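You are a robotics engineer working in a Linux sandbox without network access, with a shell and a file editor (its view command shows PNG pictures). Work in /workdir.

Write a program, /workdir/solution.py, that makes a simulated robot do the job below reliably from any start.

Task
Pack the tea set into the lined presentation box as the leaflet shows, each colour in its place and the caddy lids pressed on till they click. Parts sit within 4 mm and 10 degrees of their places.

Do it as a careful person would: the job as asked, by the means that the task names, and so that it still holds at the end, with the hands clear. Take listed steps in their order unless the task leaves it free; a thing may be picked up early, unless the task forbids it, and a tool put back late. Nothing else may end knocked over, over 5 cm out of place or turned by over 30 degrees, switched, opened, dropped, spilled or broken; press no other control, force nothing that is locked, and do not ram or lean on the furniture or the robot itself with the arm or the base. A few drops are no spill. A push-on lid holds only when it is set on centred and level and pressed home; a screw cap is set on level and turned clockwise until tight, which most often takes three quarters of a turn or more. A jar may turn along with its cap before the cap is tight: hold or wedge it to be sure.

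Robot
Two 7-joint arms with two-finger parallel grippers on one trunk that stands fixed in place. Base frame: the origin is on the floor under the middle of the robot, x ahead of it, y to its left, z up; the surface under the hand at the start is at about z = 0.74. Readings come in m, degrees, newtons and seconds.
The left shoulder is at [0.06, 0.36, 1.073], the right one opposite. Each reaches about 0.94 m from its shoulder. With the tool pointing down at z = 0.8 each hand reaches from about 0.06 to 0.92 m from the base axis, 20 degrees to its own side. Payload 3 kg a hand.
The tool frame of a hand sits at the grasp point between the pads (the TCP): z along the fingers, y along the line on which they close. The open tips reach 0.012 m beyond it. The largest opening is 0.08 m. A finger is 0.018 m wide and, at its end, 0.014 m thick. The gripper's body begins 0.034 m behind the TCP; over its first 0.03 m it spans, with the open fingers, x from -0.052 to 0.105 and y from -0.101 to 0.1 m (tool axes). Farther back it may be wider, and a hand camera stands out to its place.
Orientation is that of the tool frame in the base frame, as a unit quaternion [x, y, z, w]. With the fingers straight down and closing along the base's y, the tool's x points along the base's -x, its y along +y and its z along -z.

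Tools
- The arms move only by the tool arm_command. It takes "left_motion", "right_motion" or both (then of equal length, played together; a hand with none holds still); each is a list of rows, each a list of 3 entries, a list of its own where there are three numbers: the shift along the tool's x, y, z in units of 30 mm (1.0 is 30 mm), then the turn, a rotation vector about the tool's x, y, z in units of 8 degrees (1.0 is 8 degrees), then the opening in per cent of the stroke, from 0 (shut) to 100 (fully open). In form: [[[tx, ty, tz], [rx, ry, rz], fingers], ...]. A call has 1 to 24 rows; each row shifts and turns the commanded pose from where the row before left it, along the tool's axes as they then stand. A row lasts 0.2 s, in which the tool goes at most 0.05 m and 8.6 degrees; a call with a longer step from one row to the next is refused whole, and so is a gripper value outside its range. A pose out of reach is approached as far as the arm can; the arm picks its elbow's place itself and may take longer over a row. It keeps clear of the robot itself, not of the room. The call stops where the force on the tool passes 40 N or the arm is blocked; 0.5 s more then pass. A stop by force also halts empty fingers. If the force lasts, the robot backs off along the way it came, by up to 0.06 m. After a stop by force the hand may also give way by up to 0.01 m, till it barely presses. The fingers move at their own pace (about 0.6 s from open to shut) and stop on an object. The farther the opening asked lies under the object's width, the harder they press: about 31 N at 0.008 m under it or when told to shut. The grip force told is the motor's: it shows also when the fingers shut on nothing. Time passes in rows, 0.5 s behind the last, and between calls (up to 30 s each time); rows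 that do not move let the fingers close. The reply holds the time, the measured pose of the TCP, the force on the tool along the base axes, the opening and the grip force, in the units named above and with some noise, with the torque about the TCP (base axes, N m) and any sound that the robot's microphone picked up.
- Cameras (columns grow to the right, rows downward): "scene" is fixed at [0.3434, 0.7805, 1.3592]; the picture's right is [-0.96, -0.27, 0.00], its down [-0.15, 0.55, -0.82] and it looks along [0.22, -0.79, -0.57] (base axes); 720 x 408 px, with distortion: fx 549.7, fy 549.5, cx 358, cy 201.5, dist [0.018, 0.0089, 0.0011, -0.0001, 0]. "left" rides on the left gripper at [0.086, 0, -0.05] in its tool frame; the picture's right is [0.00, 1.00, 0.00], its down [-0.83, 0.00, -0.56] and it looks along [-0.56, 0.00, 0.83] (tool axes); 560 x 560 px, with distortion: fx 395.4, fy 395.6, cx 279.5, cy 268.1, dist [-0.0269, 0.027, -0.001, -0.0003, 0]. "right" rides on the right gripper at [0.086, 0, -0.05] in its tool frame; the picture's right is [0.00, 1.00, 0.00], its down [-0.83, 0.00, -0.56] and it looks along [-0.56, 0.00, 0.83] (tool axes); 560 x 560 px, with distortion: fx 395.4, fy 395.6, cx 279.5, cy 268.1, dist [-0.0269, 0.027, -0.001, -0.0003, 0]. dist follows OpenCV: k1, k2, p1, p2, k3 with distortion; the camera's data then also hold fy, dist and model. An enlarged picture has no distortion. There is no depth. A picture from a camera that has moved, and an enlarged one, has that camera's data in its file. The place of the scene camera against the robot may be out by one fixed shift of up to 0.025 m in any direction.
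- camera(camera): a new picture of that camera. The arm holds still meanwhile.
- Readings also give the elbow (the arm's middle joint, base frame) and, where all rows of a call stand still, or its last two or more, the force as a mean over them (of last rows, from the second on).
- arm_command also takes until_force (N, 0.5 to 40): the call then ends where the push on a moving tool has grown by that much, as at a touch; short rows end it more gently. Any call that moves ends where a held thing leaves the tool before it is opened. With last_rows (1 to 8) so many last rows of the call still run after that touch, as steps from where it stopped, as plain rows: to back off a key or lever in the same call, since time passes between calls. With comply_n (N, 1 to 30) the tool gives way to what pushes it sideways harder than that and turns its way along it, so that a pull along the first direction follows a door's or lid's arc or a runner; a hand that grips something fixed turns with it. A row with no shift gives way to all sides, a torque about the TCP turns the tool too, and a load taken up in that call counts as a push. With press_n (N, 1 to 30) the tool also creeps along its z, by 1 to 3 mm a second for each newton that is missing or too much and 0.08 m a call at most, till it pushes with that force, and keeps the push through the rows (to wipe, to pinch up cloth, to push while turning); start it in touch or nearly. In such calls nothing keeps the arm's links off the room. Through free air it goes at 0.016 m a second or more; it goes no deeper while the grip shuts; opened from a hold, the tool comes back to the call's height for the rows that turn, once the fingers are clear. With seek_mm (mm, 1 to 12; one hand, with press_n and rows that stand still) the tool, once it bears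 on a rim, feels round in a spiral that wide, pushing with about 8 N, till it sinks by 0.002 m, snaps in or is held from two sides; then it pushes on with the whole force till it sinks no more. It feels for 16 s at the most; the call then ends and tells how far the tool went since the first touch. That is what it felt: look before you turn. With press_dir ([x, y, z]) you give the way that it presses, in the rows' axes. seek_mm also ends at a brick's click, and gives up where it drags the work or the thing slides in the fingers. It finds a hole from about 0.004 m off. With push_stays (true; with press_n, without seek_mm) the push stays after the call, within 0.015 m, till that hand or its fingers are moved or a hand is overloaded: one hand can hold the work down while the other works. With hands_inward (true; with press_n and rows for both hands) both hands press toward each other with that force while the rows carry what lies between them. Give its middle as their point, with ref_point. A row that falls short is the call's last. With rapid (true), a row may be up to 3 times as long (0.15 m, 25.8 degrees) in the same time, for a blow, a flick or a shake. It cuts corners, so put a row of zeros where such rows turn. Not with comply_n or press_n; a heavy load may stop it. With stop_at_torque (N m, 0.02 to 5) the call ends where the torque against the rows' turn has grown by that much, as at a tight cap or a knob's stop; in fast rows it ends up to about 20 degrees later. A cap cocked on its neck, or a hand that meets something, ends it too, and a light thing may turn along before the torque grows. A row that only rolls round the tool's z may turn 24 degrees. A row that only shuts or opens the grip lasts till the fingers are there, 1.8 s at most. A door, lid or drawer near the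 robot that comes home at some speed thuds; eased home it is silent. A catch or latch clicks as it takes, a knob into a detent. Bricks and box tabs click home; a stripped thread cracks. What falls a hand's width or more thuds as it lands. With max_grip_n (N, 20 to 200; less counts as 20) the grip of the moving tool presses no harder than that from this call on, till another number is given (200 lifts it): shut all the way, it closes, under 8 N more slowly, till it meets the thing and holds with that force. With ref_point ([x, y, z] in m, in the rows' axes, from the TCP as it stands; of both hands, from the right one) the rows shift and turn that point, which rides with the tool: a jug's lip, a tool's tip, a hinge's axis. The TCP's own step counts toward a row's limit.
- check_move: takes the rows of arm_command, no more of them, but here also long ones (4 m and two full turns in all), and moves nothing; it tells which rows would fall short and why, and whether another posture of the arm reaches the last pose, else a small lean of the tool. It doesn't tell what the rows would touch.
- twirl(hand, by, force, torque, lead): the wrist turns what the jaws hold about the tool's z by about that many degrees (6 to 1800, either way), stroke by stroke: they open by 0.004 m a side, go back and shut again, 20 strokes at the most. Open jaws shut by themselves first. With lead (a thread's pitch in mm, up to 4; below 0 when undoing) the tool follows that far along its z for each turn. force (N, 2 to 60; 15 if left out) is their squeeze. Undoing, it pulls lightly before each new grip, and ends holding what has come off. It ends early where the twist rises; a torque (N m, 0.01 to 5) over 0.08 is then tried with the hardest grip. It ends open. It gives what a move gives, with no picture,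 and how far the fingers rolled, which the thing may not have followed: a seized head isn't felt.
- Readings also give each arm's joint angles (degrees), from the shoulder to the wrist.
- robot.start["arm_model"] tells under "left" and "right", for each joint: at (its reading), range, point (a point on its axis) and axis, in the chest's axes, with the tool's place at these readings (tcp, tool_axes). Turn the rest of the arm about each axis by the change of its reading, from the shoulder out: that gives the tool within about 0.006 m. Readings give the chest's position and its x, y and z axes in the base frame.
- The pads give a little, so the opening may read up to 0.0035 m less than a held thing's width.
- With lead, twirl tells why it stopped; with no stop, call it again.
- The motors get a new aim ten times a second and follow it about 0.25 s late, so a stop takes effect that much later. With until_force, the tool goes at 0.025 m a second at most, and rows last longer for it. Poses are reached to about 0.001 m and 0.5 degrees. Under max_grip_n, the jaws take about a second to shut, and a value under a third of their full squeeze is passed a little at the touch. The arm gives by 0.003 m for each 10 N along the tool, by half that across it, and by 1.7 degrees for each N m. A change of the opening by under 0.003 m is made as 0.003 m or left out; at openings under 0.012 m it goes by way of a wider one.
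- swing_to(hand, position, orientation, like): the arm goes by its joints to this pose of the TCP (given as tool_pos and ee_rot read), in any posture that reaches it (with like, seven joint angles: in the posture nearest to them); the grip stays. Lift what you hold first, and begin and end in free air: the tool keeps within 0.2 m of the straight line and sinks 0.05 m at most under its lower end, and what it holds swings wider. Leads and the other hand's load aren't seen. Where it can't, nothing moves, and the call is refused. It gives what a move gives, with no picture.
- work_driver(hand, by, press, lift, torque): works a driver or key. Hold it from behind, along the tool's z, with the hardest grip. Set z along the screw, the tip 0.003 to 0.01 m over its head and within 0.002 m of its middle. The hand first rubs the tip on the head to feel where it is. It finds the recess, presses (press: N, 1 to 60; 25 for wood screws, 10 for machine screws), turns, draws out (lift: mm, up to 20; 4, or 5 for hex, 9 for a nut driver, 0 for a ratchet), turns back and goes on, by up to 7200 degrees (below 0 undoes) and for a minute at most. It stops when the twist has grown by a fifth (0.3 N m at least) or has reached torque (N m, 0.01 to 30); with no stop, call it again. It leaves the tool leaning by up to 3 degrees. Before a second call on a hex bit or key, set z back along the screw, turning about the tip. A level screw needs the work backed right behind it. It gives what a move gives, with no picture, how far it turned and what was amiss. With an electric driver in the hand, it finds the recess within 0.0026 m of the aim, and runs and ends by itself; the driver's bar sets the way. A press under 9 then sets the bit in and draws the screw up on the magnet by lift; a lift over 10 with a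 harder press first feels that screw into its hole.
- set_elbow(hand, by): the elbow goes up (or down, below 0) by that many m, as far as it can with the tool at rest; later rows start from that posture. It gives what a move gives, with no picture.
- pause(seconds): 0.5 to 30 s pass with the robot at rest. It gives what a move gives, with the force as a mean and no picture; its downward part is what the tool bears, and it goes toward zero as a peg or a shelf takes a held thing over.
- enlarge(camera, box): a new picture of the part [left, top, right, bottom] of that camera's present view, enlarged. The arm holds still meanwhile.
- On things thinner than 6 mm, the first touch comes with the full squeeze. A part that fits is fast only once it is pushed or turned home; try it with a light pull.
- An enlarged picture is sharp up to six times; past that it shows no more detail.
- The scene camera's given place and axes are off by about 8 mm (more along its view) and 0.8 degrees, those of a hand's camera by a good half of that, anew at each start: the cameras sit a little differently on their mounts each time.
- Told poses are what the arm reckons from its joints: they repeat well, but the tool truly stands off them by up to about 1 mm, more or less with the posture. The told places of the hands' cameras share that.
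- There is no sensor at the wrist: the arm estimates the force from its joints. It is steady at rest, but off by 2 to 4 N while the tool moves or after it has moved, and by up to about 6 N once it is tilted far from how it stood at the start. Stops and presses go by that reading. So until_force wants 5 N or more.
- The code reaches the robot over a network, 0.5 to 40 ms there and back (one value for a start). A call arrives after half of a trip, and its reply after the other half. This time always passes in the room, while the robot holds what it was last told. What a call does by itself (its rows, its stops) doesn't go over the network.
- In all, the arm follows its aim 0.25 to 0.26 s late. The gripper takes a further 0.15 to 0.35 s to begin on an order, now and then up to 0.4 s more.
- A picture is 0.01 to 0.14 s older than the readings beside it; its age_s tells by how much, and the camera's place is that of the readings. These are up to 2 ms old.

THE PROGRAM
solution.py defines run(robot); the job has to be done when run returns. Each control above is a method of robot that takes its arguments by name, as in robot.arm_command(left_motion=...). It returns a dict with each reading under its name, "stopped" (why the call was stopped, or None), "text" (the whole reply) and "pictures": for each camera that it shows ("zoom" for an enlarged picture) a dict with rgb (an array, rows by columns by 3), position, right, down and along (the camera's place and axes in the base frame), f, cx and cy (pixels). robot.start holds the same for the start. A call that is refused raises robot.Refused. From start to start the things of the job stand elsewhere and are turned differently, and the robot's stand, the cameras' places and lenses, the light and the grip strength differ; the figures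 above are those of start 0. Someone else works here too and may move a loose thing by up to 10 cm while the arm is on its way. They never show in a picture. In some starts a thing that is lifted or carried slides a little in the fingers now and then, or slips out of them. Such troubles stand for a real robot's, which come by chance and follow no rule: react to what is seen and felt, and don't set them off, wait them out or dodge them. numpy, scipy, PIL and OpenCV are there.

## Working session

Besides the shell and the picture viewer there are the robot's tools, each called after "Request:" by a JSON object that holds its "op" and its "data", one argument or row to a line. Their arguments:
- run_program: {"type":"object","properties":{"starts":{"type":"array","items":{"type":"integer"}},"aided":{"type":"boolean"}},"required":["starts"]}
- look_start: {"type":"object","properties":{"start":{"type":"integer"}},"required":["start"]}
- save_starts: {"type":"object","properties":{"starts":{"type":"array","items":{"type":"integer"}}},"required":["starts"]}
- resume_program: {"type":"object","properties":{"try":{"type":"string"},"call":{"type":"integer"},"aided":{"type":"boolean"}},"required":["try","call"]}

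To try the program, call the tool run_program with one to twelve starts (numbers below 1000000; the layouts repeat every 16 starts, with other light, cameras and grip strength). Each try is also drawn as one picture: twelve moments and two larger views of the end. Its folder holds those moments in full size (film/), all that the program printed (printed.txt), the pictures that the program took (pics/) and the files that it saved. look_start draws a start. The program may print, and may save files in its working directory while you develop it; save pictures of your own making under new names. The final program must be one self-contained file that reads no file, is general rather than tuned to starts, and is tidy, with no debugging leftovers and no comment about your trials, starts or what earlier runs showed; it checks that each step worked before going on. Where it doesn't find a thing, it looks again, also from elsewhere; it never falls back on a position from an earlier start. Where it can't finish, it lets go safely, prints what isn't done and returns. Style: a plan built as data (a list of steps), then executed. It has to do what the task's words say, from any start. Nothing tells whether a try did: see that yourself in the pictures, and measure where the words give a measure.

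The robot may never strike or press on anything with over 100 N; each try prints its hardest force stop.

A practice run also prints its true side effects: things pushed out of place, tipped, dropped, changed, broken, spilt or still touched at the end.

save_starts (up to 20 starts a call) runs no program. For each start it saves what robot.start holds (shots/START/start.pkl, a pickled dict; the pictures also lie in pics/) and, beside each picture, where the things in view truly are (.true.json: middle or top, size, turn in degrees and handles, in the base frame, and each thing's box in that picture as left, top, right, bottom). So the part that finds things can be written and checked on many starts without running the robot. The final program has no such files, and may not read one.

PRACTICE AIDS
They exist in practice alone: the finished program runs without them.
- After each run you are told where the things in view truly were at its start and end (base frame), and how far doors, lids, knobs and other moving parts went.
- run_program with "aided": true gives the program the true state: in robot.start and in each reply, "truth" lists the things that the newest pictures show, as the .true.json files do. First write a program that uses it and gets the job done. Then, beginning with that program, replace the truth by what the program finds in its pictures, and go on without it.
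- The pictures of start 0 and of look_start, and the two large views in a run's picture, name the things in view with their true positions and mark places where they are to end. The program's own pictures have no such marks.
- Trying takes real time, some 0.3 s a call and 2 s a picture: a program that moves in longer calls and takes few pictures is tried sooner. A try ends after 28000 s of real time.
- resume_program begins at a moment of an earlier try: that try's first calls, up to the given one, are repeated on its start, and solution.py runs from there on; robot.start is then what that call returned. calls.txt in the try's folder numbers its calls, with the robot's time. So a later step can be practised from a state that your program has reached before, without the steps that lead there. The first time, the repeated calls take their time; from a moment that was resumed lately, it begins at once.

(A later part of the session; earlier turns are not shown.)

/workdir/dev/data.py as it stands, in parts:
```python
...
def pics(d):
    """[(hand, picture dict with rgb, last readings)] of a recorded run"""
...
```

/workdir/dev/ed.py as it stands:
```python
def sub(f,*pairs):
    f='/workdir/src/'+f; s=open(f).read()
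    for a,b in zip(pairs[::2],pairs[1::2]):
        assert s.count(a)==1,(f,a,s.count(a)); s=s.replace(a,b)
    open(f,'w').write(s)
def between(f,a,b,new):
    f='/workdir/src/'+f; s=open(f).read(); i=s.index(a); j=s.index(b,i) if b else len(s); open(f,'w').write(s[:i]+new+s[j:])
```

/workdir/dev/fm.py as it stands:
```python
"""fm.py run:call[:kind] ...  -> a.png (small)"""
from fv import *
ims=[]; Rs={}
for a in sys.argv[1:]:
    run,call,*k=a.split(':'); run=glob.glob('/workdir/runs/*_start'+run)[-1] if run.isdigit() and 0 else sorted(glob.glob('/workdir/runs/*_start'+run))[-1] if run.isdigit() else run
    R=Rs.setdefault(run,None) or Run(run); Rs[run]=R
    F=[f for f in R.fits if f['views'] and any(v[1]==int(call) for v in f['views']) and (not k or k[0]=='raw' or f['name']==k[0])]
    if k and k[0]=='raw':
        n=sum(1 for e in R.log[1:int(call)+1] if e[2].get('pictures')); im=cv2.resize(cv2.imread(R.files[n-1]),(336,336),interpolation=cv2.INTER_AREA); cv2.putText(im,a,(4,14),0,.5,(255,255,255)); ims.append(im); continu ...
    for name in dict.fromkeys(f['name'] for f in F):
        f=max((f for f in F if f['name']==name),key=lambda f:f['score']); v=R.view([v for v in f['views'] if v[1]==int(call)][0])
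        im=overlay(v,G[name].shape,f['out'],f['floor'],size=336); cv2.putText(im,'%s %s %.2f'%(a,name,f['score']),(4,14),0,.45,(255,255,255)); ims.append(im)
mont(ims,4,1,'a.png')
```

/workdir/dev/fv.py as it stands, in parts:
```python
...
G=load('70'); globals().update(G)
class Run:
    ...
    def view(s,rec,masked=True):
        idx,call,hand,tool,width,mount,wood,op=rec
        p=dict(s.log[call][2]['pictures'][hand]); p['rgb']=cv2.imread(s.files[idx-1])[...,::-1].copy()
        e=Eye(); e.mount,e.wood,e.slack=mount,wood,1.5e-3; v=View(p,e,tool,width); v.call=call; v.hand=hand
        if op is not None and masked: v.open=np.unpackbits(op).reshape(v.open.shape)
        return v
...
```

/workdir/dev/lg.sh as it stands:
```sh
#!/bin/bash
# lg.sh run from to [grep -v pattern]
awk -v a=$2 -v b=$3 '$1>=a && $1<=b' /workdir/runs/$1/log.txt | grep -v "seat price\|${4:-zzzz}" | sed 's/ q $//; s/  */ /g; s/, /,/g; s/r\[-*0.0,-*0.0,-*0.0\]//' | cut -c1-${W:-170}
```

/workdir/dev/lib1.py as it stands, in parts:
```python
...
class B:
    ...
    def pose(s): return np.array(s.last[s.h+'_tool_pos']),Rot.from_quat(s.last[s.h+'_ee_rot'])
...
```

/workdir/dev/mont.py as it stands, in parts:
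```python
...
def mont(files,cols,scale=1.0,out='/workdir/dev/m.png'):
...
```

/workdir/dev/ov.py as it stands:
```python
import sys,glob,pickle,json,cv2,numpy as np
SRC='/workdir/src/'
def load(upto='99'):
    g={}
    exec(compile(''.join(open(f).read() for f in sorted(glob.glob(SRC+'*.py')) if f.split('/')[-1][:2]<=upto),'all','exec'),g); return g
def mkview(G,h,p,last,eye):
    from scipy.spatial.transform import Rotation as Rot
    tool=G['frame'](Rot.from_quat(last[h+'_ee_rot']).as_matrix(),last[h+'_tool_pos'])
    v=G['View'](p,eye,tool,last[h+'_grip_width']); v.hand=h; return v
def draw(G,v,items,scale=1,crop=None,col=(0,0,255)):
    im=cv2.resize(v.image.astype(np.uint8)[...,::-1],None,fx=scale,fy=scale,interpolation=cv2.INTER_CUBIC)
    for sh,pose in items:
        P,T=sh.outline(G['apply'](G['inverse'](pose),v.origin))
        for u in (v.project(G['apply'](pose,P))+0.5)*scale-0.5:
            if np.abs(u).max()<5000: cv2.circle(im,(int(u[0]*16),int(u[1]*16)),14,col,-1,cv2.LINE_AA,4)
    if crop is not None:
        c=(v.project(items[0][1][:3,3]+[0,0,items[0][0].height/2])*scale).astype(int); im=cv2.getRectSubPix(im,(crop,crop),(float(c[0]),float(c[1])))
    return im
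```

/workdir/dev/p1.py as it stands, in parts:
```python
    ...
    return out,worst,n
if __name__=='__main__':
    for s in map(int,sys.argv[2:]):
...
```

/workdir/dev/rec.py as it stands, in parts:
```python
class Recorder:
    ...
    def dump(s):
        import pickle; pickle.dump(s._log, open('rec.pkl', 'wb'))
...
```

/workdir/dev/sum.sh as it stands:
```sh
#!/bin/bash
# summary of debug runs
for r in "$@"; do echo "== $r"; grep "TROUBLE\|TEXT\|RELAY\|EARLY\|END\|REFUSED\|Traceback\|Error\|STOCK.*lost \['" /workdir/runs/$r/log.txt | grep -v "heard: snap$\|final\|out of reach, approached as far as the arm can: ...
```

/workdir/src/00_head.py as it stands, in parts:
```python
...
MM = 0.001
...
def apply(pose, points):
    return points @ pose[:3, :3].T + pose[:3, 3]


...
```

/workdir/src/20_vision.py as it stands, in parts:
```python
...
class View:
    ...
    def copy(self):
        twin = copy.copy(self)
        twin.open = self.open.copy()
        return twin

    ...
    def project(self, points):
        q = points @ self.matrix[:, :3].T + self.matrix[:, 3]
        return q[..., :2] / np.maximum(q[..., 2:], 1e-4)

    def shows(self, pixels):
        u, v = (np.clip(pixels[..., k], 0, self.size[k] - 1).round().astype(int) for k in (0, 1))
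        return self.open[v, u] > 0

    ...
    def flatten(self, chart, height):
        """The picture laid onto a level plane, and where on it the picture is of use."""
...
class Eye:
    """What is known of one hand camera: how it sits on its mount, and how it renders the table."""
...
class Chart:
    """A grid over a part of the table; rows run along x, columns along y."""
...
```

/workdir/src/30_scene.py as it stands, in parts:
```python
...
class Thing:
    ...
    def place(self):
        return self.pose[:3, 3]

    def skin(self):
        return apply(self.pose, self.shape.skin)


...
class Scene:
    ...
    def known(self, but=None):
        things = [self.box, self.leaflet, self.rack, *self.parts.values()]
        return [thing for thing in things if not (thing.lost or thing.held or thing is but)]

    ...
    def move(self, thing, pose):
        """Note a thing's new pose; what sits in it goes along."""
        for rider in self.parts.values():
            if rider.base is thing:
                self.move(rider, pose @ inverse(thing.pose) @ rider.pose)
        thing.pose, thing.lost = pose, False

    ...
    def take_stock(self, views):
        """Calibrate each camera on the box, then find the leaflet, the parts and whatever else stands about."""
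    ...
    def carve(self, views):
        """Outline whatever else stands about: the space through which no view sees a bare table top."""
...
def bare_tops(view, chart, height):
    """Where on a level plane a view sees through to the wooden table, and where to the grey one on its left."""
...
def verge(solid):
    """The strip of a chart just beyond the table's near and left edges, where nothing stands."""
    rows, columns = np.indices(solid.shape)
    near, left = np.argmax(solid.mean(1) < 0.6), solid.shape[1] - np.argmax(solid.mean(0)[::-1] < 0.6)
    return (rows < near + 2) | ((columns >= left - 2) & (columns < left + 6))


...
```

Request:
{"op": "run_program", "data": {
  "starts": [35,31,24,23,30,27,25,26]
}}

```text
start 35: the program ran to its end; ended at 666 s after 345 calls; force stops 0; side effects: none; picture: runs/017_start35/film.png
truly, at the start (base frame, m): lined presentation box middle [0.669, -0.047, 0.759], turned -87.0 degrees; tasting cup middle [0.424, 0.235, 0.754], turned 58.0 degrees; tasting cup middle [0.457, -0.072, 0.754], turned 173.0 degrees; tasting cup middle [0.574, 0.202, 0.754], turned -26.0 degrees; tasting cup middle [0.655, 0.27, 0.754], turned -70.0 degrees; tasting cup middle [0.748, 0.218, 0.754], turned 89.0 degrees; tasting cup middle [0.674, 0.188, 0.754], turned -155.0 degrees; little teapot middle [0.937, 0.239, 0.765], turned -105.0 degrees; little teapot lid middle [0.791, 0.284, 0.754], turned 109.0 degrees; sharing pitcher middle [0.846, -0.185, 0.764], turned 89.0 degrees; tea strainer middle [0.846, -0.087, 0.75], turned 88.0 degrees; sample caddy middle [0.612, -0.327, 0.765], turned -88.0 degrees; sample caddy middle [0.427, -0.235, 0.765], turned 52.0 degrees; cup coaster middle [0.779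, -0.283, 0.772], turned -82.0 degrees; cup coaster middle [0.783, -0.307, 0.772], turned -82.0 degrees; cup coaster middle [0.786, -0.332, 0.772], turned -82.0 degrees
truly, at the end (base frame, m): lined presentation box middle [0.669, -0.047, 0.759], turned -87.0 degrees; tasting cup middle [0.651, 0.081, 0.764], turned 153.0 degrees; tasting cup middle [0.654, 0.016, 0.764], turned 173.0 degrees; tasting cup middle [0.657, -0.048, 0.764], turned -36.0 degrees; tasting cup middle [0.589, 0.078, 0.764], turned -111.0 degrees; tasting cup middle [0.592, 0.013, 0.764], turned 19.0 degrees; tasting cup middle [0.595, -0.051, 0.764], turned -145.0 degrees; little teapot middle [0.732, -0.009, 0.775], turned -84.0 degrees; little teapot lid middle [0.733, -0.016, 0.804], turned -89.0 degrees; sharing pitcher middle [0.738, -0.106, 0.774], turned -179.0 degrees; tea strainer middle [0.738, -0.105, 0.796], turned -37.0 degrees; sample caddy middle [0.727, 0.088, 0.775], turned -27.0 degrees; sample caddy middle [0.741, -0.174, 0.775], turned 122.0 degrees; cup coaster middle [0.669, -0.183, 0.777], turned -87.0 degrees; cup coaster middle [0.668, -0.159, 0.777], turned -87.0 degrees; cup coaster middle [0.666, -0.134, 0.777], turned 93.0 degrees
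the scoop is not where it was
The tea set is packed.

start 31: the program ran to its end; ended at 636 s after 331 calls; force stops 0; side effects: none; picture: runs/017_start31/film.png
truly, at the start (base frame, m): lined presentation box middle [0.63, -0.05, 0.759], turned -90.0 degrees; tasting cup middle [0.52, 0.256, 0.754], turned -37.0 degrees; tasting cup middle [0.445, 0.001, 0.754], turned 127.0 degrees; tasting cup middle [0.707, 0.245, 0.754], turned 90.0 degrees; tasting cup middle [0.426, 0.1, 0.754], turned 50.0 degrees; tasting cup middle [0.702, 0.173, 0.754], turned 95.0 degrees; tasting cup middle [0.619, 0.173, 0.754], turned 112.0 degrees; little teapot middle [0.787, 0.204, 0.765], turned -99.0 degrees; little teapot lid middle [0.886, 0.231, 0.754], turned 45.0 degrees; sharing pitcher middle [0.787, 0.053, 0.764], turned -168.0 degrees; tea strainer middle [0.858, -0.325, 0.75], turned 93.0 degrees; sample caddy middle [0.453, -0.324, 0.765], turned -19.0 degrees; sample caddy middle [0.471, -0.254, 0.765], turned 82.0 degrees; cup coaster middle [0.714, -0.271, 0.772], turned -98.0 degrees; cup coaster middle [0.711, -0.296, 0.772], turned -98.0 degrees; cup coaster middle [0.707, -0.32, 0.772], turned -98.0 degrees
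truly, at the end (base frame, m): lined presentation box middle [0.631, -0.049, 0.759], turned -90.0 degrees; tasting cup middle [0.619, 0.08, 0.764], turned 53.0 degrees; tasting cup middle [0.62, 0.015, 0.764], turned 118.0 degrees; tasting cup middle [0.62, -0.05, 0.764], turned 80.0 degrees; tasting cup middle [0.557, 0.078, 0.764], turned 10.0 degrees; tasting cup middle [0.556, 0.015, 0.764], turned 15.0 degrees; tasting cup middle [0.557, -0.049, 0.764], turned 142.0 degrees; little teapot middle [0.695, -0.015, 0.775], turned -90.0 degrees; little teapot lid middle [0.695, -0.022, 0.804], turned -93.0 degrees; sharing pitcher middle [0.695, -0.111, 0.774], turned 179.0 degrees; tea strainer middle [0.696, -0.111, 0.796], turned 94.0 degrees; sample caddy middle [0.695, 0.082, 0.775], turned -99.0 degrees; sample caddy middle [0.695, -0.179, 0.775], turned 72.0 degrees; cup coaster middle [0.623, -0.186, 0.777], turned -90.0 degrees; cup coaster middle [0.623, -0.162, 0.777], turned -90.0 degrees; cup coaster middle [0.623, -0.136, 0.777], turned -90.0 degrees
the pitcher could not be gripped
The tea set is packed.

start 24: the program ran to its end; ended at 681 s after 349 calls; force stops 0; side effects: none; picture: runs/017_start24/film.png
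truly, at the start (base frame, m): lined presentation box middle [0.63, 0.0, 0.759], turned -90.0 degrees; tasting cup middle [0.493, 0.304, 0.754], turned -120.0 degrees; tasting cup middle [0.578, 0.304, 0.754], turned 73.0 degrees; tasting cup middle [0.762, 0.274, 0.754], turned 110.0 degrees; tasting cup middle [0.39, 0.119, 0.754], turned 55.0 degrees; tasting cup middle [0.468, 0.116, 0.754], turned -104.0 degrees; tasting cup middle [0.582, 0.221, 0.754], turned -12.0 degrees; little teapot middle [0.853, 0.279, 0.765], turned -106.0 degrees; little teapot lid middle [0.69, 0.231, 0.754], turned 107.0 degrees; sharing pitcher middle [0.789, 0.038, 0.764], turned 160.0 degrees; tea strainer middle [0.8, -0.04, 0.75], turned 90.0 degrees; sample caddy middle [0.423, -0.014, 0.765], turned 62.0 degrees; sample caddy middle [0.374, -0.142, 0.765], turned 58.0 degrees; cup coaster middle [0.633, -0.253, 0.772], turned -92.0 degrees; cup coaster middle [0.632, -0.278, 0.772], turned -92.0 degrees; cup coaster middle [0.631, -0.303, 0.772], turned -92.0 degrees
truly, at the end (base frame, m): lined presentation box middle [0.63, 0.0, 0.759], turned -90.0 degrees; tasting cup middle [0.619, 0.129, 0.764], turned -149.0 degrees; tasting cup middle [0.619, 0.065, 0.764], turned 62.0 degrees; tasting cup middle [0.618, -0.001, 0.764], turned 119.0 degrees; tasting cup middle [0.557, 0.127, 0.764], turned 55.0 degrees; tasting cup middle [0.556, 0.064, 0.764], turned -105.0 degrees; tasting cup middle [0.556, 0.0, 0.764], turned -42.0 degrees; little teapot middle [0.694, 0.035, 0.775], turned -90.0 degrees; little teapot lid middle [0.695, 0.028, 0.804], turned -92.0 degrees; sharing pitcher middle [0.695, -0.062, 0.774], turned 180.0 degrees; tea strainer middle [0.695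, -0.06, 0.796], turned 0.0 degrees; sample caddy middle [0.694, 0.131, 0.775], turned 142.0 degrees; sample caddy middle [0.695, -0.13, 0.775], turned 107.0 degrees; cup coaster middle [0.621, -0.137, 0.777], turned -90.0 degrees; cup coaster middle [0.621, -0.112, 0.777], turned -90.0 degrees; cup coaster middle [0.622, -0.086, 0.777], turned -90.0 degrees
the red lid could not be gripped
the red lid could not be gripped
The tea set is packed.

start 23: the program ran to its end; ended at 734 s after 368 calls; force stops 0; side effects: none; picture: runs/017_start23/film.png
truly, at the start (base frame, m): lined presentation box middle [0.632, -0.1, 0.759], turned -90.0 degrees; tasting cup middle [0.333, 0.086, 0.754], turned 46.0 degrees; tasting cup middle [0.586, 0.146, 0.754], turned -45.0 degrees; tasting cup middle [0.404, -0.011, 0.754], turned 11.0 degrees; tasting cup middle [0.475, 0.111, 0.754], turned 180.0 degrees; tasting cup middle [0.696, 0.122, 0.754], turned 116.0 degrees; tasting cup middle [0.46, -0.09, 0.754], turned -24.0 degrees; little teapot middle [0.837, 0.189, 0.765], turned 51.0 degrees; little teapot lid middle [0.782, 0.056, 0.754], turned -159.0 degrees; sharing pitcher middle [0.797, -0.03, 0.764], turned -73.0 degrees; tea strainer middle [0.465, -0.251, 0.75], turned 18.0 degrees; sample caddy middle [0.526, -0.386, 0.765], turned 170.0 degrees; sample caddy middle [0.391, -0.366, 0.765], turned -73.0 degrees; cup coaster middle [0.663, -0.31, 0.772], turned -81.0 degrees; cup coaster middle [0.667, -0.334, 0.772], turned -81.0 degrees; cup coaster middle [0.671, -0.359, 0.772], turned -81.0 degrees
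truly, at the end (base frame, m): lined presentation box middle [0.632, -0.1, 0.759], turned -90.0 degrees; tasting cup middle [0.62, 0.028, 0.764], turned 96.0 degrees; tasting cup middle [0.619, -0.035, 0.764], turned 5.0 degrees; tasting cup middle [0.62, -0.1, 0.764], turned 2.0 degrees; tasting cup middle [0.557, 0.028, 0.764], turned 140.0 degrees; tasting cup middle [0.559, -0.037, 0.764], turned 146.0 degrees; tasting cup middle [0.556, -0.101, 0.764], turned 46.0 degrees; little teapot middle [0.696, -0.066, 0.775], turned -91.0 degrees; little teapot lid middle [0.696, -0.072, 0.804], turned -91.0 degrees; sharing pitcher middle [0.696, -0.162, 0.774], turned 179.0 degrees; tea strainer middle [0.697, -0.162, 0.796], turned -3.0 degrees; sample caddy middle [0.695, 0.033, 0.775], turned -131.0 degrees; sample caddy middle [0.697, -0.229, 0.775], turned -53.0 degrees; cup coaster middle [0.625, -0.236, 0.777], turned -90.0 degrees; cup coaster middle [0.625, -0.212, 0.777], turned 91.0 degrees; cup coaster middle [0.624, -0.187, 0.777], turned 91.0 degrees
the teapot is not where it was
the coaster 2 does not sit right
The tea set is packed.

start 30: the program ran to its end; ended at 751 s after 372 calls; force stops 0; side effects: none; picture: runs/017_start30/film.png
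truly, at the start (base frame, m): lined presentation box middle [0.629, -0.042, 0.759], turned -88.0 degrees; tasting cup middle [0.9, 0.225, 0.754], turned -108.0 degrees; tasting cup middle [0.455, 0.079, 0.754], turned 102.0 degrees; tasting cup middle [0.382, 0.257, 0.754], turned 27.0 degrees; tasting cup middle [0.571, 0.178, 0.754], turned -89.0 degrees; tasting cup middle [0.655, 0.178, 0.754], turned 142.0 degrees; tasting cup middle [0.374, 0.127, 0.754], turned -45.0 degrees; little teapot middle [0.76, 0.236, 0.765], turned -28.0 degrees; little teapot lid middle [0.644, 0.253, 0.754], turned -17.0 degrees; sharing pitcher middle [0.797, 0.009, 0.764], turned 179.0 degrees; tea strainer middle [0.79, -0.107, 0.75], turned 90.0 degrees; sample caddy middle [0.574, -0.333, 0.765], turned 112.0 degrees; sample caddy middle [0.496, -0.321, 0.765], turned -62.0 degrees; cup coaster middle [0.735, -0.304, 0.772], turned -92.0 degrees; cup coaster middle [0.734, -0.329, 0.772], turned -92.0 degrees; cup coaster middle [0.734, -0.354, 0.772], turned -92.0 degrees
truly, at the end (base frame, m): lined presentation box middle [0.629, -0.042, 0.759], turned -88.0 degrees; tasting cup middle [0.611, 0.085, 0.764], turned 143.0 degrees; tasting cup middle [0.615, 0.021, 0.764], turned 162.0 degrees; tasting cup middle [0.617, -0.042, 0.764], turned 17.0 degrees; tasting cup middle [0.551, 0.083, 0.764], turned -68.0 degrees; tasting cup middle [0.554, 0.02, 0.764], turned -169.0 degrees; tasting cup middle [0.555, -0.045, 0.764], turned 25.0 degrees; little teapot middle [0.691, -0.006, 0.775], turned -88.0 degrees; little teapot lid middle [0.691, -0.013, 0.804], turned -88.0 degrees; sharing pitcher middle [0.697, -0.103, 0.774], turned -179.0 degrees; tea strainer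 middle [0.698, -0.103, 0.796], turned 91.0 degrees; sample caddy middle [0.689, 0.092, 0.775], turned 172.0 degrees; sample caddy middle [0.697, -0.17, 0.775], turned -62.0 degrees; cup coaster middle [0.625, -0.18, 0.777], turned -88.0 degrees; cup coaster middle [0.623, -0.154, 0.777], turned -88.0 degrees; cup coaster middle [0.623, -0.129, 0.777], turned 92.0 degrees
the pot lid could not be gripped
the coaster 1 could not be gripped
the coaster 1 could not be gripped
the coaster 1 could not be gripped
The tea set is packed.

start 27: the program ran to its end; ended at 686 s after 347 calls; force stops 0; side effects: none; picture: runs/017_start27/film.png
truly, at the start (base frame, m): lined presentation box middle [0.68, -0.05, 0.759], turned -90.0 degrees; tasting cup middle [0.62, 0.156, 0.754], turned 91.0 degrees; tasting cup middle [0.528, -0.144, 0.754], turned -179.0 degrees; tasting cup middle [0.764, 0.272, 0.754], turned 10.0 degrees; tasting cup middle [0.658, 0.227, 0.754], turned -161.0 degrees; tasting cup middle [0.745, 0.179, 0.754], turned 81.0 degrees; tasting cup middle [0.434, 0.115, 0.754], turned -66.0 degrees; little teapot middle [0.853, 0.239, 0.765], turned 71.0 degrees; little teapot lid middle [0.833, 0.096, 0.754], turned 92.0 degrees; sharing pitcher middle [0.84, 0.006, 0.764], turned 106.0 degrees; tea strainer middle [0.838, -0.115, 0.75], turned 95.0 degrees; sample caddy middle [0.522, 0.091, 0.765], turned 125.0 degrees; sample caddy middle [0.584, -0.32, 0.765], turned -85.0 degrees; cup coaster middle [0.762, -0.252, 0.772], turned -87.0 degrees; cup coaster middle [0.763, -0.277, 0.772], turned -87.0 degrees; cup coaster middle [0.764, -0.302, 0.772], turned -87.0 degrees
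truly, at the end (base frame, m): lined presentation box middle [0.68, -0.05, 0.759], turned -90.0 degrees; tasting cup middle [0.667, 0.078, 0.764], turned 32.0 degrees; tasting cup middle [0.668, 0.015, 0.764], turned -89.0 degrees; tasting cup middle [0.669, -0.05, 0.764], turned 9.0 degrees; tasting cup middle [0.607, 0.077, 0.764], turned 159.0 degrees; tasting cup middle [0.606, 0.013, 0.764], turned 92.0 degrees; tasting cup middle [0.607, -0.051, 0.764], turned -56.0 degrees; little teapot middle [0.744, -0.015, 0.775], turned -91.0 degrees; little teapot lid middle [0.744, -0.022, 0.804], turned -89.0 degrees; sharing pitcher middle [0.744, -0.113, 0.774], turned 180.0 degrees; tea strainer middle [0.744, -0.113, 0.796], turned 79.0 degrees; sample caddy middle [0.744, 0.081, 0.775], turned 175.0 degrees; sample caddy middle [0.745, -0.18, 0.775], turned -145.0 degrees; cup coaster middle [0.673, -0.187, 0.777], turned -90.0 degrees; cup coaster middle [0.672, -0.162, 0.777], turned -90.0 degrees; cup coaster middle [0.672, -0.136, 0.777], turned 91.0 degrees
the strainer could not be gripped
The tea set is packed.

start 25: the program ran to its end; ended at 632 s after 332 calls; force stops 0; side effects: none; picture: runs/017_start25/film.png
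truly, at the start (base frame, m): lined presentation box middle [0.63, 0.1, 0.759], turned -90.0 degrees; tasting cup middle [0.786, 0.153, 0.754], turned -27.0 degrees; tasting cup middle [0.384, 0.188, 0.754], turned 96.0 degrees; tasting cup middle [0.64, 0.398, 0.754], turned 132.0 degrees; tasting cup middle [0.409, 0.098, 0.754], turned -78.0 degrees; tasting cup middle [0.534, 0.335, 0.754], turned -140.0 degrees; tasting cup middle [0.69, 0.316, 0.754], turned -109.0 degrees; little teapot middle [0.826, 0.4, 0.765], turned 57.0 degrees; little teapot lid middle [0.461, 0.176, 0.754], turned -111.0 degrees; sharing pitcher middle [0.795, 0.252, 0.764], turned 166.0 degrees; tea strainer middle [0.858, -0.185, 0.75], turned -116.0 degrees; sample caddy middle [0.476, 0.02, 0.765], turned -88.0 degrees; sample caddy middle [0.511, -0.153, 0.765], turned -167.0 degrees; cup coaster middle [0.722, -0.146, 0.772], turned -98.0 degrees; cup coaster middle [0.719, -0.171, 0.772], turned -98.0 degrees; cup coaster middle [0.716, -0.196, 0.772], turned -98.0 degrees
truly, at the end (base frame, m): lined presentation box middle [0.63, 0.1, 0.759], turned -90.0 degrees; tasting cup middle [0.618, 0.228, 0.764], turned 33.0 degrees; tasting cup middle [0.618, 0.164, 0.764], turned 16.0 degrees; tasting cup middle [0.617, 0.1, 0.764], turned 142.0 degrees; tasting cup middle [0.557, 0.228, 0.764], turned -116.0 degrees; tasting cup middle [0.555, 0.164, 0.764], turned 151.0 degrees; tasting cup middle [0.555, 0.1, 0.764], turned 161.0 degrees; little teapot middle [0.694, 0.136, 0.775], turned -90.0 degrees; little teapot lid middle [0.694, 0.128, 0.804], turned -89.0 degrees; sharing pitcher middle [0.694, 0.038, 0.774], turned 180.0 degrees; tea strainer middle [0.694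, 0.039, 0.796], turned -115.0 degrees; sample caddy middle [0.694, 0.231, 0.775], turned -48.0 degrees; sample caddy middle [0.694, -0.03, 0.775], turned 133.0 degrees; cup coaster middle [0.622, -0.036, 0.777], turned -90.0 degrees; cup coaster middle [0.622, -0.012, 0.777], turned -90.0 degrees; cup coaster middle [0.622, 0.013, 0.777], turned -90.0 degrees
the strainer could not be gripped
The tea set is packed.

start 26: the program ran to its end; ended at 617 s after 323 calls; force stops 0; side effects: none; picture: runs/017_start26/film.png
truly, at the start (base frame, m): lined presentation box middle [0.63, 0.0, 0.759], turned -90.0 degrees; tasting cup middle [0.437, 0.126, 0.754], turned -138.0 degrees; tasting cup middle [0.449, 0.236, 0.754], turned -76.0 degrees; tasting cup middle [0.679, 0.259, 0.754], turned 86.0 degrees; tasting cup middle [0.561, 0.22, 0.754], turned -9.0 degrees; tasting cup middle [0.773, 0.216, 0.754], turned -104.0 degrees; tasting cup middle [0.603, 0.303, 0.754], turned 0.0 degrees; little teapot middle [0.88, 0.301, 0.765], turned -80.0 degrees; little teapot lid middle [0.793, 0.145, 0.754], turned -115.0 degrees; sharing pitcher middle [0.8, 0.065, 0.764], turned -179.0 degrees; tea strainer middle [0.787, -0.099, 0.75], turned 93.0 degrees; sample caddy middle [0.372, -0.125, 0.765], turned -4.0 degrees; sample caddy middle [0.452, -0.204, 0.765], turned -18.0 degrees; cup coaster middle [0.597, -0.217, 0.772], turned -89.0 degrees; cup coaster middle [0.598, -0.242, 0.772], turned -89.0 degrees; cup coaster middle [0.598, -0.267, 0.772], turned -89.0 degrees
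truly, at the end (base frame, m): lined presentation box middle [0.628, 0.002, 0.759], turned -90.0 degrees; tasting cup middle [0.616, 0.129, 0.764], turned 132.0 degrees; tasting cup middle [0.616, 0.067, 0.764], turned -7.0 degrees; tasting cup middle [0.616, 0.001, 0.764], turned 96.0 degrees; tasting cup middle [0.556, 0.13, 0.764], turned -110.0 degrees; tasting cup middle [0.553, 0.066, 0.764], turned 175.0 degrees; tasting cup middle [0.554, 0.002, 0.764], turned -71.0 degrees; little teapot middle [0.693, 0.037, 0.775], turned -89.0 degrees; little teapot lid middle [0.694, 0.031, 0.804], turned -87.0 degrees; sharing pitcher middle [0.692, -0.06, 0.774], turned 179.0 degrees; tea strainer middle [0.693, -0.06, 0.796], turned 103.0 degrees; sample caddy middle [0.693, 0.133, 0.775], turned 28.0 degrees; sample caddy middle [0.691, -0.129, 0.775], turned -78.0 degrees; cup coaster middle [0.619, -0.135, 0.777], turned -90.0 degrees; cup coaster middle [0.62, -0.11, 0.777], turned -90.0 degrees; cup coaster middle [0.619, -0.084, 0.777], turned -91.0 degrees
The tea set is packed.
```

```bash
cd /workdir/dev; export OMP_NUM_THREADS=1 OPENBLAS_NUM_THREADS=1; ls ../runs/017_start35/film | tr '\n' ' '
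cat > end.py <<'E'
"""the box at the end of each run of a batch, rectified from the last hand pictures -> a.png"""
from fv import *
ims=[]
for d in sorted(glob.glob('/workdir/runs/%s_start*'%sys.argv[1])):
    R=Run(d); F=[f for f in R.fits if f['name']=='BOX' and f['score']>.5 and len(f['views'])>=2 and f['seen']>.4]
    if not F: print('none',d); continue
    f=F[-1]; V=[R.view(r,False) for r in f['views']]
    for v in V: v.cover=v.shows(v.project(apply(f['out'],G['BOX'].shape.skin[::20]))).mean()+.3*(-v.pose[2,2])
    v=max(V,key=lambda v:v.cover); k=1.05e-3
    plane=f['out']@np.array([[k,0,-.2],[0,-k,.145],[0,0,.035],[0,0,1]])
    im=cv2.warpPerspective(v.image,v.matrix@plane,(380,270),flags=cv2.INTER_CUBIC|cv2.WARP_INVERSE_MAP).clip(0,255).astype(np.uint8)[...,::-1].copy()
    cv2.putText(im,d.split('start')[1],(4,14),0,.5,(255,255,255),2); ims.append(im)
mont(ims,4,1,'a.png')
E
python3 end.py 017; N=12 W=150 ./sum.sh $(cd ../runs; ls -d 017_*) | grep -v "RELAY\|EARLY"
```

```text
00_0s.png 01_25s.png 02_74s.png 03_100s.png 04_130s.png 05_167s.png 06_220s.png 07_274s.png 08_339s.png 09_422s.png 10_551s.png 11_666s.png == 017_start23
  47   98.0 !! TROUBLE the teapot is not where it was
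 345  687.1 !! TROUBLE the coaster 2 does not sit right
 368  734.1 END real 885 cpu 80
== 017_start24
 125  251.3 !! TROUBLE the red lid could not be gripped
 135  271.5 !! TROUBLE the red lid could not be gripped
 349  680.9 END real 800 cpu 59
== 017_start25
  68  138.9 !! TROUBLE the strainer could not be gripped
 332  631.9 END real 736 cpu 44
== 017_start26
 266  516.4    TEXT the right tool went since the first touch: [0.0045, -0.0003, -0.011] | stopped in row 1 (right hand): it sank and bears again, or 
 323  617.2 END real 768 cpu 39
== 017_start27
  71  153.7 !! TROUBLE the strainer could not be gripped
 347  686.0 END real 789 cpu 59
== 017_start30
  82  167.0 !! TROUBLE the pot lid could not be gripped
 270  531.0 !! TROUBLE the coaster 1 could not be gripped
 281  557.9 !! TROUBLE the coaster 1 could not be gripped
 291  581.1 !! TROUBLE the coaster 1 could not be gripped
 372  751.1 END real 880 cpu 87
== 017_start31
  39   84.6 !! TROUBLE the pitcher could not be gripped
 331  635.7 END real 751 cpu 43
== 017_start35
 316  608.0 !! TROUBLE the scoop is not where it was
 345  666.3 END real 817 cpu 47
```

View /workdir/dev/a.png

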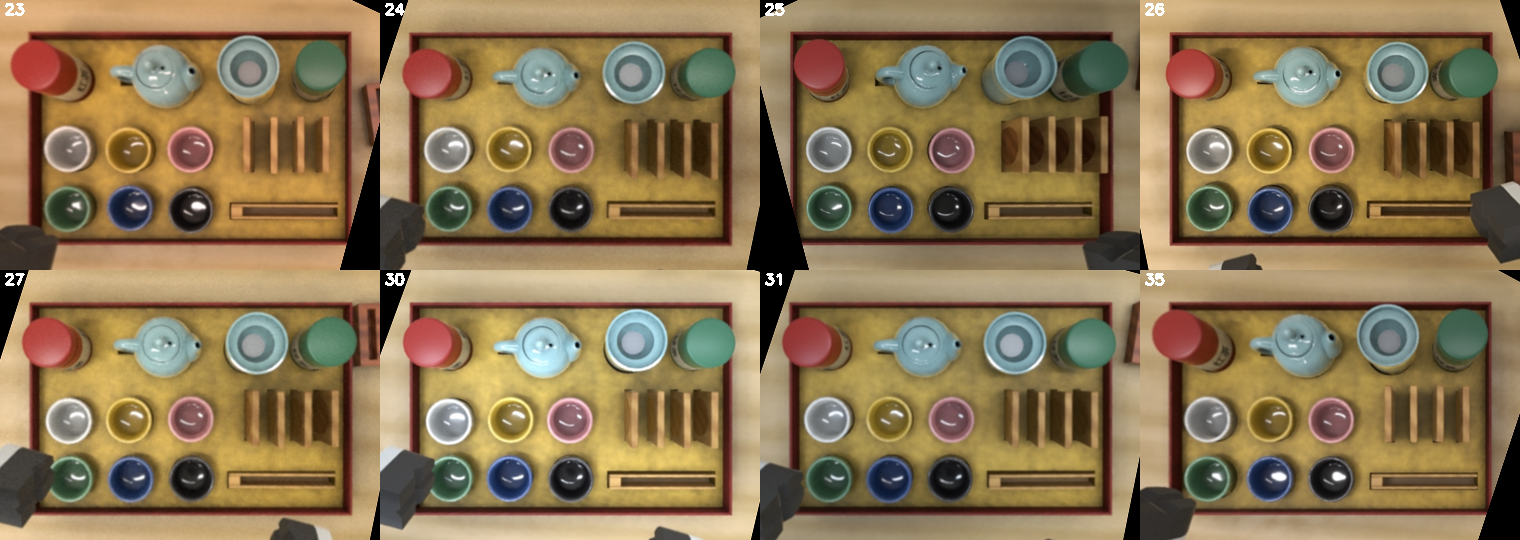

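```bash
cd /workdir/dev; s() { echo "--- $1"; W=135 ./lg.sh 017_start$1 $2 $3 "fit BOX\|STOCK" | sed 's/ q \[.*//'; }; s 24 121 127; s 24 131 135;  s 25 64 72; s 27 68 71; s 31 35 43
```

```text
--- 24
 121 243.3 fit CADDY_LID pic [121] score 0.93 seen 1.00 d[0.3,0.8,0.0] 
 121 243.3 final red lid right direct price 0.8 [0.73,-0.267,0.762] [50.0,-7.0,0.0] open 64.2 0.1s
 122 245.9 r feel n10 z 47.9 err [-0.6,0.9,0.4] 0.4deg w 64.0 F [0.9,0.5,1.6]
 123 248.4 r feel n10 z 21.7 err [0.3,-0.1,0.2] 0.2deg w 64.0 F [0.1,-1.0,1.4]
 124 250.0 r move n1 z 21.8 err [0.0,-0.2,0.1] 0.0deg w 0.0 F [0.2,-0.9,1.0]
 125 251.3 r move n1 z 21.8 err [0.1,0.0,0.0] 0.2deg w 64.5 F [0.2,-0.9,1.0]
 125 251.3 !! TROUBLE the red lid could not be gripped
 126 254.0 r move n11 z 119.8 err [-0.9,-0.2,-0.2] 0.0deg w 64.5 F [0.6,0.4,0.3]
 127 256.6 r move n10 z 243.4 err [0.5,-0.2,0.1] 0.2deg w 80.0 F [-0.6,0.9,0.5]
--- 24
 131 263.3 r move n15 z 243.4 err [-0.0,0.1,0.3] 0.2deg w 80.0 F [-0.1,-2.1,-1.4]
 132 263.3 fit CADDY_LID pic [128,130,132] score 0.16 seen 3.00 d[-0.4,-4.3,0.0] 
 132 263.3 fit CADDY_LID pic [130,132] score 0.63 seen 0.74 d[2.5,-0.1,0.0] 
 132 263.3 fit SCOOP pic [128,130,132] score 0.93 seen 3.00 d[-0.4,-0.1,0.0] r[0.0,0.0,0.1]
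 132 263.3 fit COASTER pic [128,130,132] score 0.83 seen 3.00 d[0.3,0.2,0.0] r[0.0,0.0,0.9]
 132 263.3 fit COASTER pic [128,130,132] score 0.84 seen 3.00 d[0.2,-0.1,0.0] r[0.0,0.0,0.2]
 132 263.3 fit COASTER pic [128,130,132] score 0.90 seen 3.00 d[0.3,-0.0,0.0] r[0.0,0.0,0.7]
 132 263.3 fit COASTER pic [128,130,132] score 0.85 seen 3.00 d[0.4,-0.1,0.0] r[0.0,0.0,-0.2]
 132 263.3 == CHOOSE red lid right direct price 3.3 [0.739,-0.359,0.762] [120.0,-7.0,-0.0] open 64.2 0.1s
 133 268.7 r move n19 z 91.4 err [0.5,0.2,-0.1] 0.3deg w 64.0 F [0.1,-1.2,-0.5]
 134 268.7 fit CADDY_LID pic [134] score 0.76 seen 1.00 d[-0.1,0.8,0.0] 
 134 268.7 final red lid right direct price 2.9 [0.739,-0.358,0.762] [120.0,-7.0,-0.0] open 64.2 0.2s
 135 271.5 r feel n10 STOP z 56.7 err [0.3,-0.0,9.2] 0.8deg w 64.0 F [0.6,-0.4,-0.4]
 135 271.5 !! TROUBLE the red lid could not be gripped
--- 25
 64 130.8 fit STRAINER pic [64] score 0.91 seen 1.00 d[1.1,0.1,0.0] 
 64 130.8 final strainer right direct price 1.6 [0.859,-0.185,0.759] [30.0,14.0,0.0] open 74.0 0.2s
 65 133.4 r feel n10 z 45.2 err [-0.3,0.3,0.4] 0.3deg w 73.9 F [2.3,2.1,-0.4]
 66 135.9 r feel n10 z 19.3 err [-0.0,0.3,0.5] 0.2deg w 73.9 F [1.6,0.4,-1.3]
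 67 137.4 r move n1 z 18.9 err [-0.1,0.1,-0.4] 0.0deg w 0.0 F [1.6,0.3,-1.2]
 68 138.9 r move n1 z 19.1 err [-0.1,0.0,0.2] 0.0deg w 74.4 F [1.6,0.2,-0.9]
 68 138.9 !! TROUBLE the strainer could not be gripped
 69 141.6 r move n11 z 121.0 err [0.4,-0.3,1.0] 0.0deg w 74.4 F [1.3,1.8,-2.6]
 71 148.1 r move n27 z 242.5 err [-0.3,0.4,-0.6] 0.1deg w 80.0 F [0.9,1.9,-0.4]
--- 27
 68 148.3 r feel n10 z 52.8 err [0.9,-0.3,0.5] 0.4deg w 74.1 F [-1.4,-1.4,-0.8]
 69 150.8 r feel n10 z 26.6 err [-0.5,0.1,0.3] 0.3deg w 74.1 F [1.0,0.2,1.7]
 70 152.4 r move n1 z 26.7 err [0.0,-0.1,0.1] 0.1deg w 0.0 F [1.2,0.2,1.5]
 71 153.7 r move n1 z 26.6 err [0.0,0.0,-0.1] 0.0deg w 74.1 F [1.2,0.3,1.5]
 71 153.7 !! TROUBLE the strainer could not be gripped
--- 31
 35 76.6 fit PITCHER pic [35] score 0.91 seen 1.00 d[0.6,-0.0,0.0] r[0.0,0.0,-1.3]
 35 76.6 final pitcher left direct price 0.7 [0.787,0.053,0.781] [0.0,7.0,0.0] open 68.0 0.1s
 36 79.2 l feel n10 z 66.6 err [0.7,-0.0,0.1] 0.3deg w 68.0 F [-0.6,1.8,1.6]
 37 81.8 l feel n10 z 40.4 err [0.1,0.1,-0.1] 0.3deg w 68.0 F [-1.2,2.4,2.9]
 38 83.3 l move n1 z 40.4 err [0.0,0.0,0.0] 0.1deg w 0.0 F [-1.2,2.5,2.9]
 39 84.6 l move n1 z 40.4 err [0.0,0.0,0.0] 0.0deg w 67.3 F [-1.2,2.5,2.9]
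 39 84.6 !! TROUBLE the pitcher could not be gripped
 40 86.9 l move n9 z 119.9 err [0.0,0.1,-0.1] 0.2deg w 67.3 F [-0.5,0.6,1.1]
 42 94.6 l move n33 z 243.9 err [-0.3,-0.4,0.8] 0.4deg w 80.1 F [-1.2,0.2,3.1]
```

```bash
cd /workdir/dev; export OMP_NUM_THREADS=1 OPENBLAS_NUM_THREADS=1; s() { echo "--- $1"; W=135 ./lg.sh 017_start$1 $2 $3 "fit BOX\|STOCK" | sed 's/ q \[.*//'; }; grep "CHOOSE\|final" ../runs/017_start24/log.txt | awk '$1>135 && $1<150' | cut -c1-130; grep "coaster 1\|STOP" ../runs/017_start30/log.txt | awk '$1>262 && $1<320' | cut -c1-135| sed 's/  */ /g'; s 23 334 352 | grep -v "CUP\|CADDY\|POT\|STRAI\|PITCH\|SCOOP"; python3 fm.py 24:134:raw 24:132:raw 30:269:raw 30:272:raw 2>&1 | tail -1;  grep "fit COASTER" ../runs/017_start30/log.txt | awk '$1>262 && $1<272' | cut -c1-100
```

```text
 142  284.8 == CHOOSE red lid right direct price 4.3 [0.739, -0.359, 0.762] [40.0, -14.0, -0.0] open 64.2  0.1s
 145  293.0   final red lid right direct price 3.4 [0.74, -0.358, 0.762] [40.0, -14.0, -0.0] open 64.2  0.2s
 267 520.9 == CHOOSE coaster 1 right direct price 5.1 [0.732, -0.379, 0.802] [178.0, -0.0, 0.0] open 17.0 4.3s
 269 528.6 final coaster 1 right direct price 4.2 [0.732, -0.379, 0.802] [178.0, -0.0, 0.0] open 17.0 0.2s
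 270 531.0 r feel n10 STOP z 102.3 err [0.6, -0.6, 14.3] 0.2deg w 16.9 F [-0.9, -0.4, 2.1] q 
 270 531.0 !! TROUBLE the coaster 1 could not be gripped
 277 544.2 == CHOOSE coaster 1 right direct price 5.0 [0.732, -0.379, 0.802] [-2.0, -0.0, 0.0] open 17.0 3.4s
 280 555.5 final coaster 1 right direct price 4.2 [0.733, -0.38, 0.802] [-2.0, -0.0, 0.0] open 17.0 0.2s
 281 557.9 r feel n10 STOP z 102.7 err [-0.4, -0.4, 14.7] 0.4deg w 17.4 F [-0.5, -0.1, 0.1] q 
 281 557.9 !! TROUBLE the coaster 1 could not be gripped
 287 566.3 == CHOOSE coaster 1 right direct price 5.2 [0.732, -0.38, 0.8] [-2.0, -27.0, 0.0] open 17.0 3.8s
 290 578.8 final coaster 1 right direct price 4.4 [0.733, -0.38, 0.8] [-2.0, -27.0, 0.0] open 17.0 0.1s
 291 581.1 r feel n10 STOP z 107.0 err [0.3, -0.7, 21.2] 0.5deg w 16.6 F [-0.3, -0.2, 2.4] q 
 291 581.1 !! TROUBLE the coaster 1 could not be gripped
 307 613.0 r feel n12 STOP z 60.9 err [-0.2, 0.2, 2.7] 0.3deg w 53.3 F [0.5, -0.1, 2.9] q 
--- 23
 335 667.8 r move n13 z 243.7 err [-0.2,0.2,0.4] 0.3deg w 80.0 F [-0.7,0.0,-0.8]
 337 671.4 r move n15 z 243.0 err [0.4,-0.2,-0.2] 0.3deg w 80.0 F [0.8,0.4,-1.3]
 338 671.4 fit COASTER pic [334,336,338] score 0.71 seen 3.00 d[0.6,0.3,0.0] r[0.0,0.0,0.2]
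 338 671.4 fit COASTER pic [334,336,338] score 0.71 seen 3.00 d[0.6,0.2,-3.4] r[0.0,0.0,0.2]
 338 671.4 fit COASTER pic [334,336,338] score 0.77 seen 3.00 d[4.1,0.4,0.0] r[0.0,0.0,-0.1]
 338 671.4 fit COASTER pic [334,336,338] score 0.77 seen 3.00 d[4.1,0.4,-3.0] r[0.0,0.0,-0.1]
 340 680.7 r move n35 z 144.2 err [-0.1,0.8,-1.0] 0.4deg w 80.0 F [0.1,-0.7,-0.3]
 342 683.9 r move n13 z 144.7 err [0.3,-0.5,-0.5] 0.1deg w 80.0 F [-0.6,0.2,-0.5]
 344 687.1 r move n13 z 145.2 err [-0.2,-0.0,0.2] 0.4deg w 80.0 F [0.4,0.6,-0.3]
 345 687.1 fit COASTER pic [341,343,345] score 0.45 seen 3.00 d[3.3,0.2,0.0] r[0.0,0.0,-3.9]
 345 687.1 fit COASTER pic [341,343,345] score 0.44 seen 3.00 d[3.2,0.1,-2.6] r[0.0,0.0,-4.0]
 345 687.1 fit COASTER pic [341,343,345] score 0.62 seen 3.00 d[1.3,0.2,0.0] r[0.0,0.0,4.0]
 345 687.1 !! TROUBLE the coaster 2 does not sit right
 345 687.1 fit COASTER pic [334,336,338] score 0.79 seen 2.88 d[0.3,-0.3,0.0] r[0.0,0.0,0.4]
 345 687.1 fit COASTER pic [334,336,338] score 0.79 seen 2.88 d[0.3,-0.2,-3.0] r[0.0,0.0,0.4]
 345 687.1 fit COASTER pic [334,336,338] score 0.80 seen 2.89 d[1.1,-0.5,0.0] 
 345 687.1 fit COASTER pic [334,336,338] score 0.81 seen 2.89 d[1.0,-0.5,-3.1] 
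 345 687.1 == CHOOSE coaster 2 right direct price 7.2 [0.625,-0.192,0.801] [90.0,-0.0,0.0] open 62.0 0.3s
 346 692.0 r move n15 z 130.4 err [0.2,-0.1,-0.1] 0.4deg w 62.0 F [-0.5,0.8,1.4]
 347 692.0 fit COASTER pic [347] score 0.53 seen 0.78 d[-0.7,0.3,0.0] r[0.0,0.0,0.5]
 347 692.0 final coaster 2 right direct price 6.8 [0.625,-0.192,0.801] [91.0,-0.0,0.0] open 62.0 0.2s
 348 694.8 r feel n10 z 86.0 err [-0.5,-0.2,-0.5] 0.2deg w 62.0 F [-0.1,0.7,0.5]
 349 697.3 r feel n10 z 61.1 err [0.8,0.6,0.6] 0.5deg w 62.0 F [-0.8,0.2,-0.2]
 350 698.8 r move n1 z 60.9 err [-0.1,0.0,-0.2] 0.0deg w 53.4 F [-0.3,0.2,-0.1]
 351 700.4 r move n5 z 90.8 err [-0.4,-0.7,-0.1] 0.0deg w 53.4 F [0.0,0.1,-2.7]
 352 702.7 r move n9 z 102.2 err [0.5,0.1,-0.3] 0.3deg w 53.4 F [-0.7,0.6,-0.8]
 267  520.9       fit COASTER pic [267] score 0.89 seen 1.00 d[-0.6, 0.1, 0.0] r[0.0, 0.0, 0.0]
 267  520.9       fit COASTER pic [267] score 0.89 seen 1.00 d[-0.6, 0.1, -3.0] r[0.0, 0.0, 0.0]
 269  528.6       fit COASTER pic [269] score 0.93 seen 1.00 d[0.2, 0.6, 0.0] r[0.0, 0.0, 0.4]
```

View /workdir/dev/a.png

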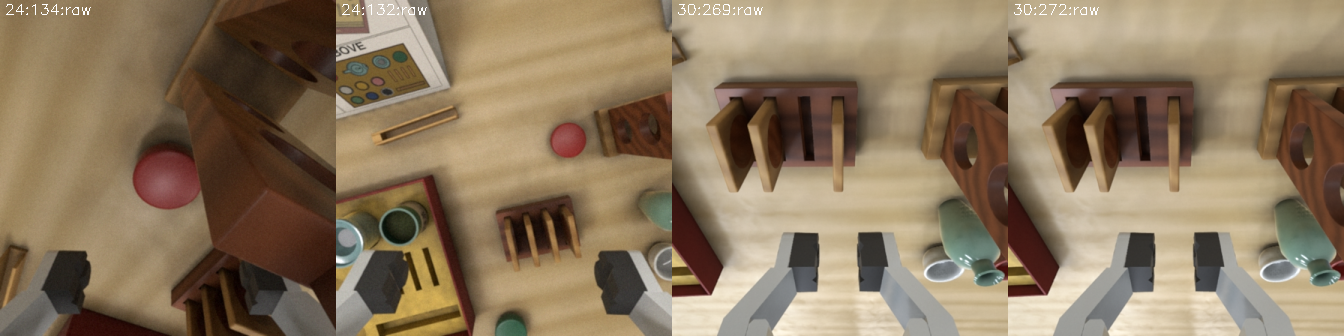

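```bash
cd /workdir/dev; export OMP_NUM_THREADS=1 OPENBLAS_NUM_THREADS=1
cat > t10.py <<'E'
"""survey of a debug run -> pickled scene + views;  t10.py run ..."""
from ov import *; from data import *
G=load('30'); globals().update(G)
def survey(run,n=14):
    P=pics('/workdir/runs/'+run)[:n]; eyes={h:Eye() for h in('left','right')}; V=[mkview(G,h,p,l,eyes[h]) for h,p,l in P]
    try:
        poses,ey,table=pickle.load(open('sv_%s.pkl'%run,'rb')); S=Scene(); S.table=table
        for h in eyes: eyes[h].__dict__.update(ey[h])
        for v in V: v.place()
        for t in [S.box,S.leaflet,S.rack,*S.parts.values()]:
            if t.name in poses: S.move(t,poses[t.name])
        S.carve(V)
    except FileNotFoundError:
        S=Scene(); S.take_stock(V); pickle.dump(({x.name:x.pose for x in S.known()},{h:e.__dict__ for h,e in eyes.items()},S.table),open('sv_%s.pkl'%run,'wb'))
    return S,V
def heights(S,V,x=(.42,.92),y=(-.62,-.2),k=1.3e-3):
    ch=Chart((x[0],y[0]),(x[1],y[1]),k); F=[v.flatten(ch,S.table) for v in V if v.hand=='right']; f=np.array([np.where(s[...,None],a,np.nan) for a,s in F])
    import warnings; warnings.simplefilter('ignore'); im=np.nan_to_num(np.nanmedian(f,0)).astype(np.uint8)[...,::-1].copy()
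    for p in S.clutter:
        z=p[2]-S.table
        if z>.03: cv2.circle(im,(int((p[1]-y[0])/k),int((p[0]-x[0])/k)),1,(255,0,0) if z<.07 else (0,255,0) if z<.115 else (0,255,255) if z<.16 else (0,0,255),-1)
    return im[::-1,::-1].copy()
if __name__=='__main__':
    from mont import mont
    ims=[]
    for r in sys.argv[1:]: S,V=survey(r); im=heights(S,V); cv2.putText(im,r[-2:],(4,14),0,.5,(255,255,255),2); ims.append(im)
    mont(ims,4,1,'a.png')
E
(python3 t10.py 017_start24 017_start30 017_start31 017_start35 & python3 t10.py 017_start23 017_start25 017_start26 017_start27; wait);  python3 t10.py 017_start24 017_start30 017_start31 017_start26; cp a.png b.png
python3 - <<'E'
from ed import *
between('30_scene.py','        solid, layers, cross =','        self.clutter = np.vstack(layers)','''        layers, cross = [], cv2.getStructuringElement(cv2.MORPH_CROSS, (3, 3))
        for height in np.arange(0, 0.2, 0.012):
            wood, grey = np.any([bare_tops(view, chart, self.table + height) for view in views], 0)
            if not layers:
                solid = cv2.morphologyEx(np.uint8(~explained & ~wood), cv2.MORPH_OPEN, cross) > 0
                self.taken = cells[solid]
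                solid &= ~verge(solid)
                footprint = cv2.dilate(np.uint8(solid), cross) > 0
            borne = cv2.dilate(np.uint8(solid), cross, iterations=2) > 0
            solid = borne & footprint & ~wood & ~(grey & (cells[..., 1] > 0))
            wide = cv2.dilate(np.uint8(solid), cross)
            shell = cells[wide > cv2.erode(wide, cross)]
            layers.append(np.c_[shell, np.full(len(shell), self.table + height + 6 * MM)])
''')
E
python3 t10.py 017_start24 017_start30 017_start31 017_start26; python3 -c "
import cv2,numpy as np
cv2.imwrite('a.png',np.vstack([cv2.imread('b.png'),cv2.imread('a.png')]))"
```

```text
(no output)
```

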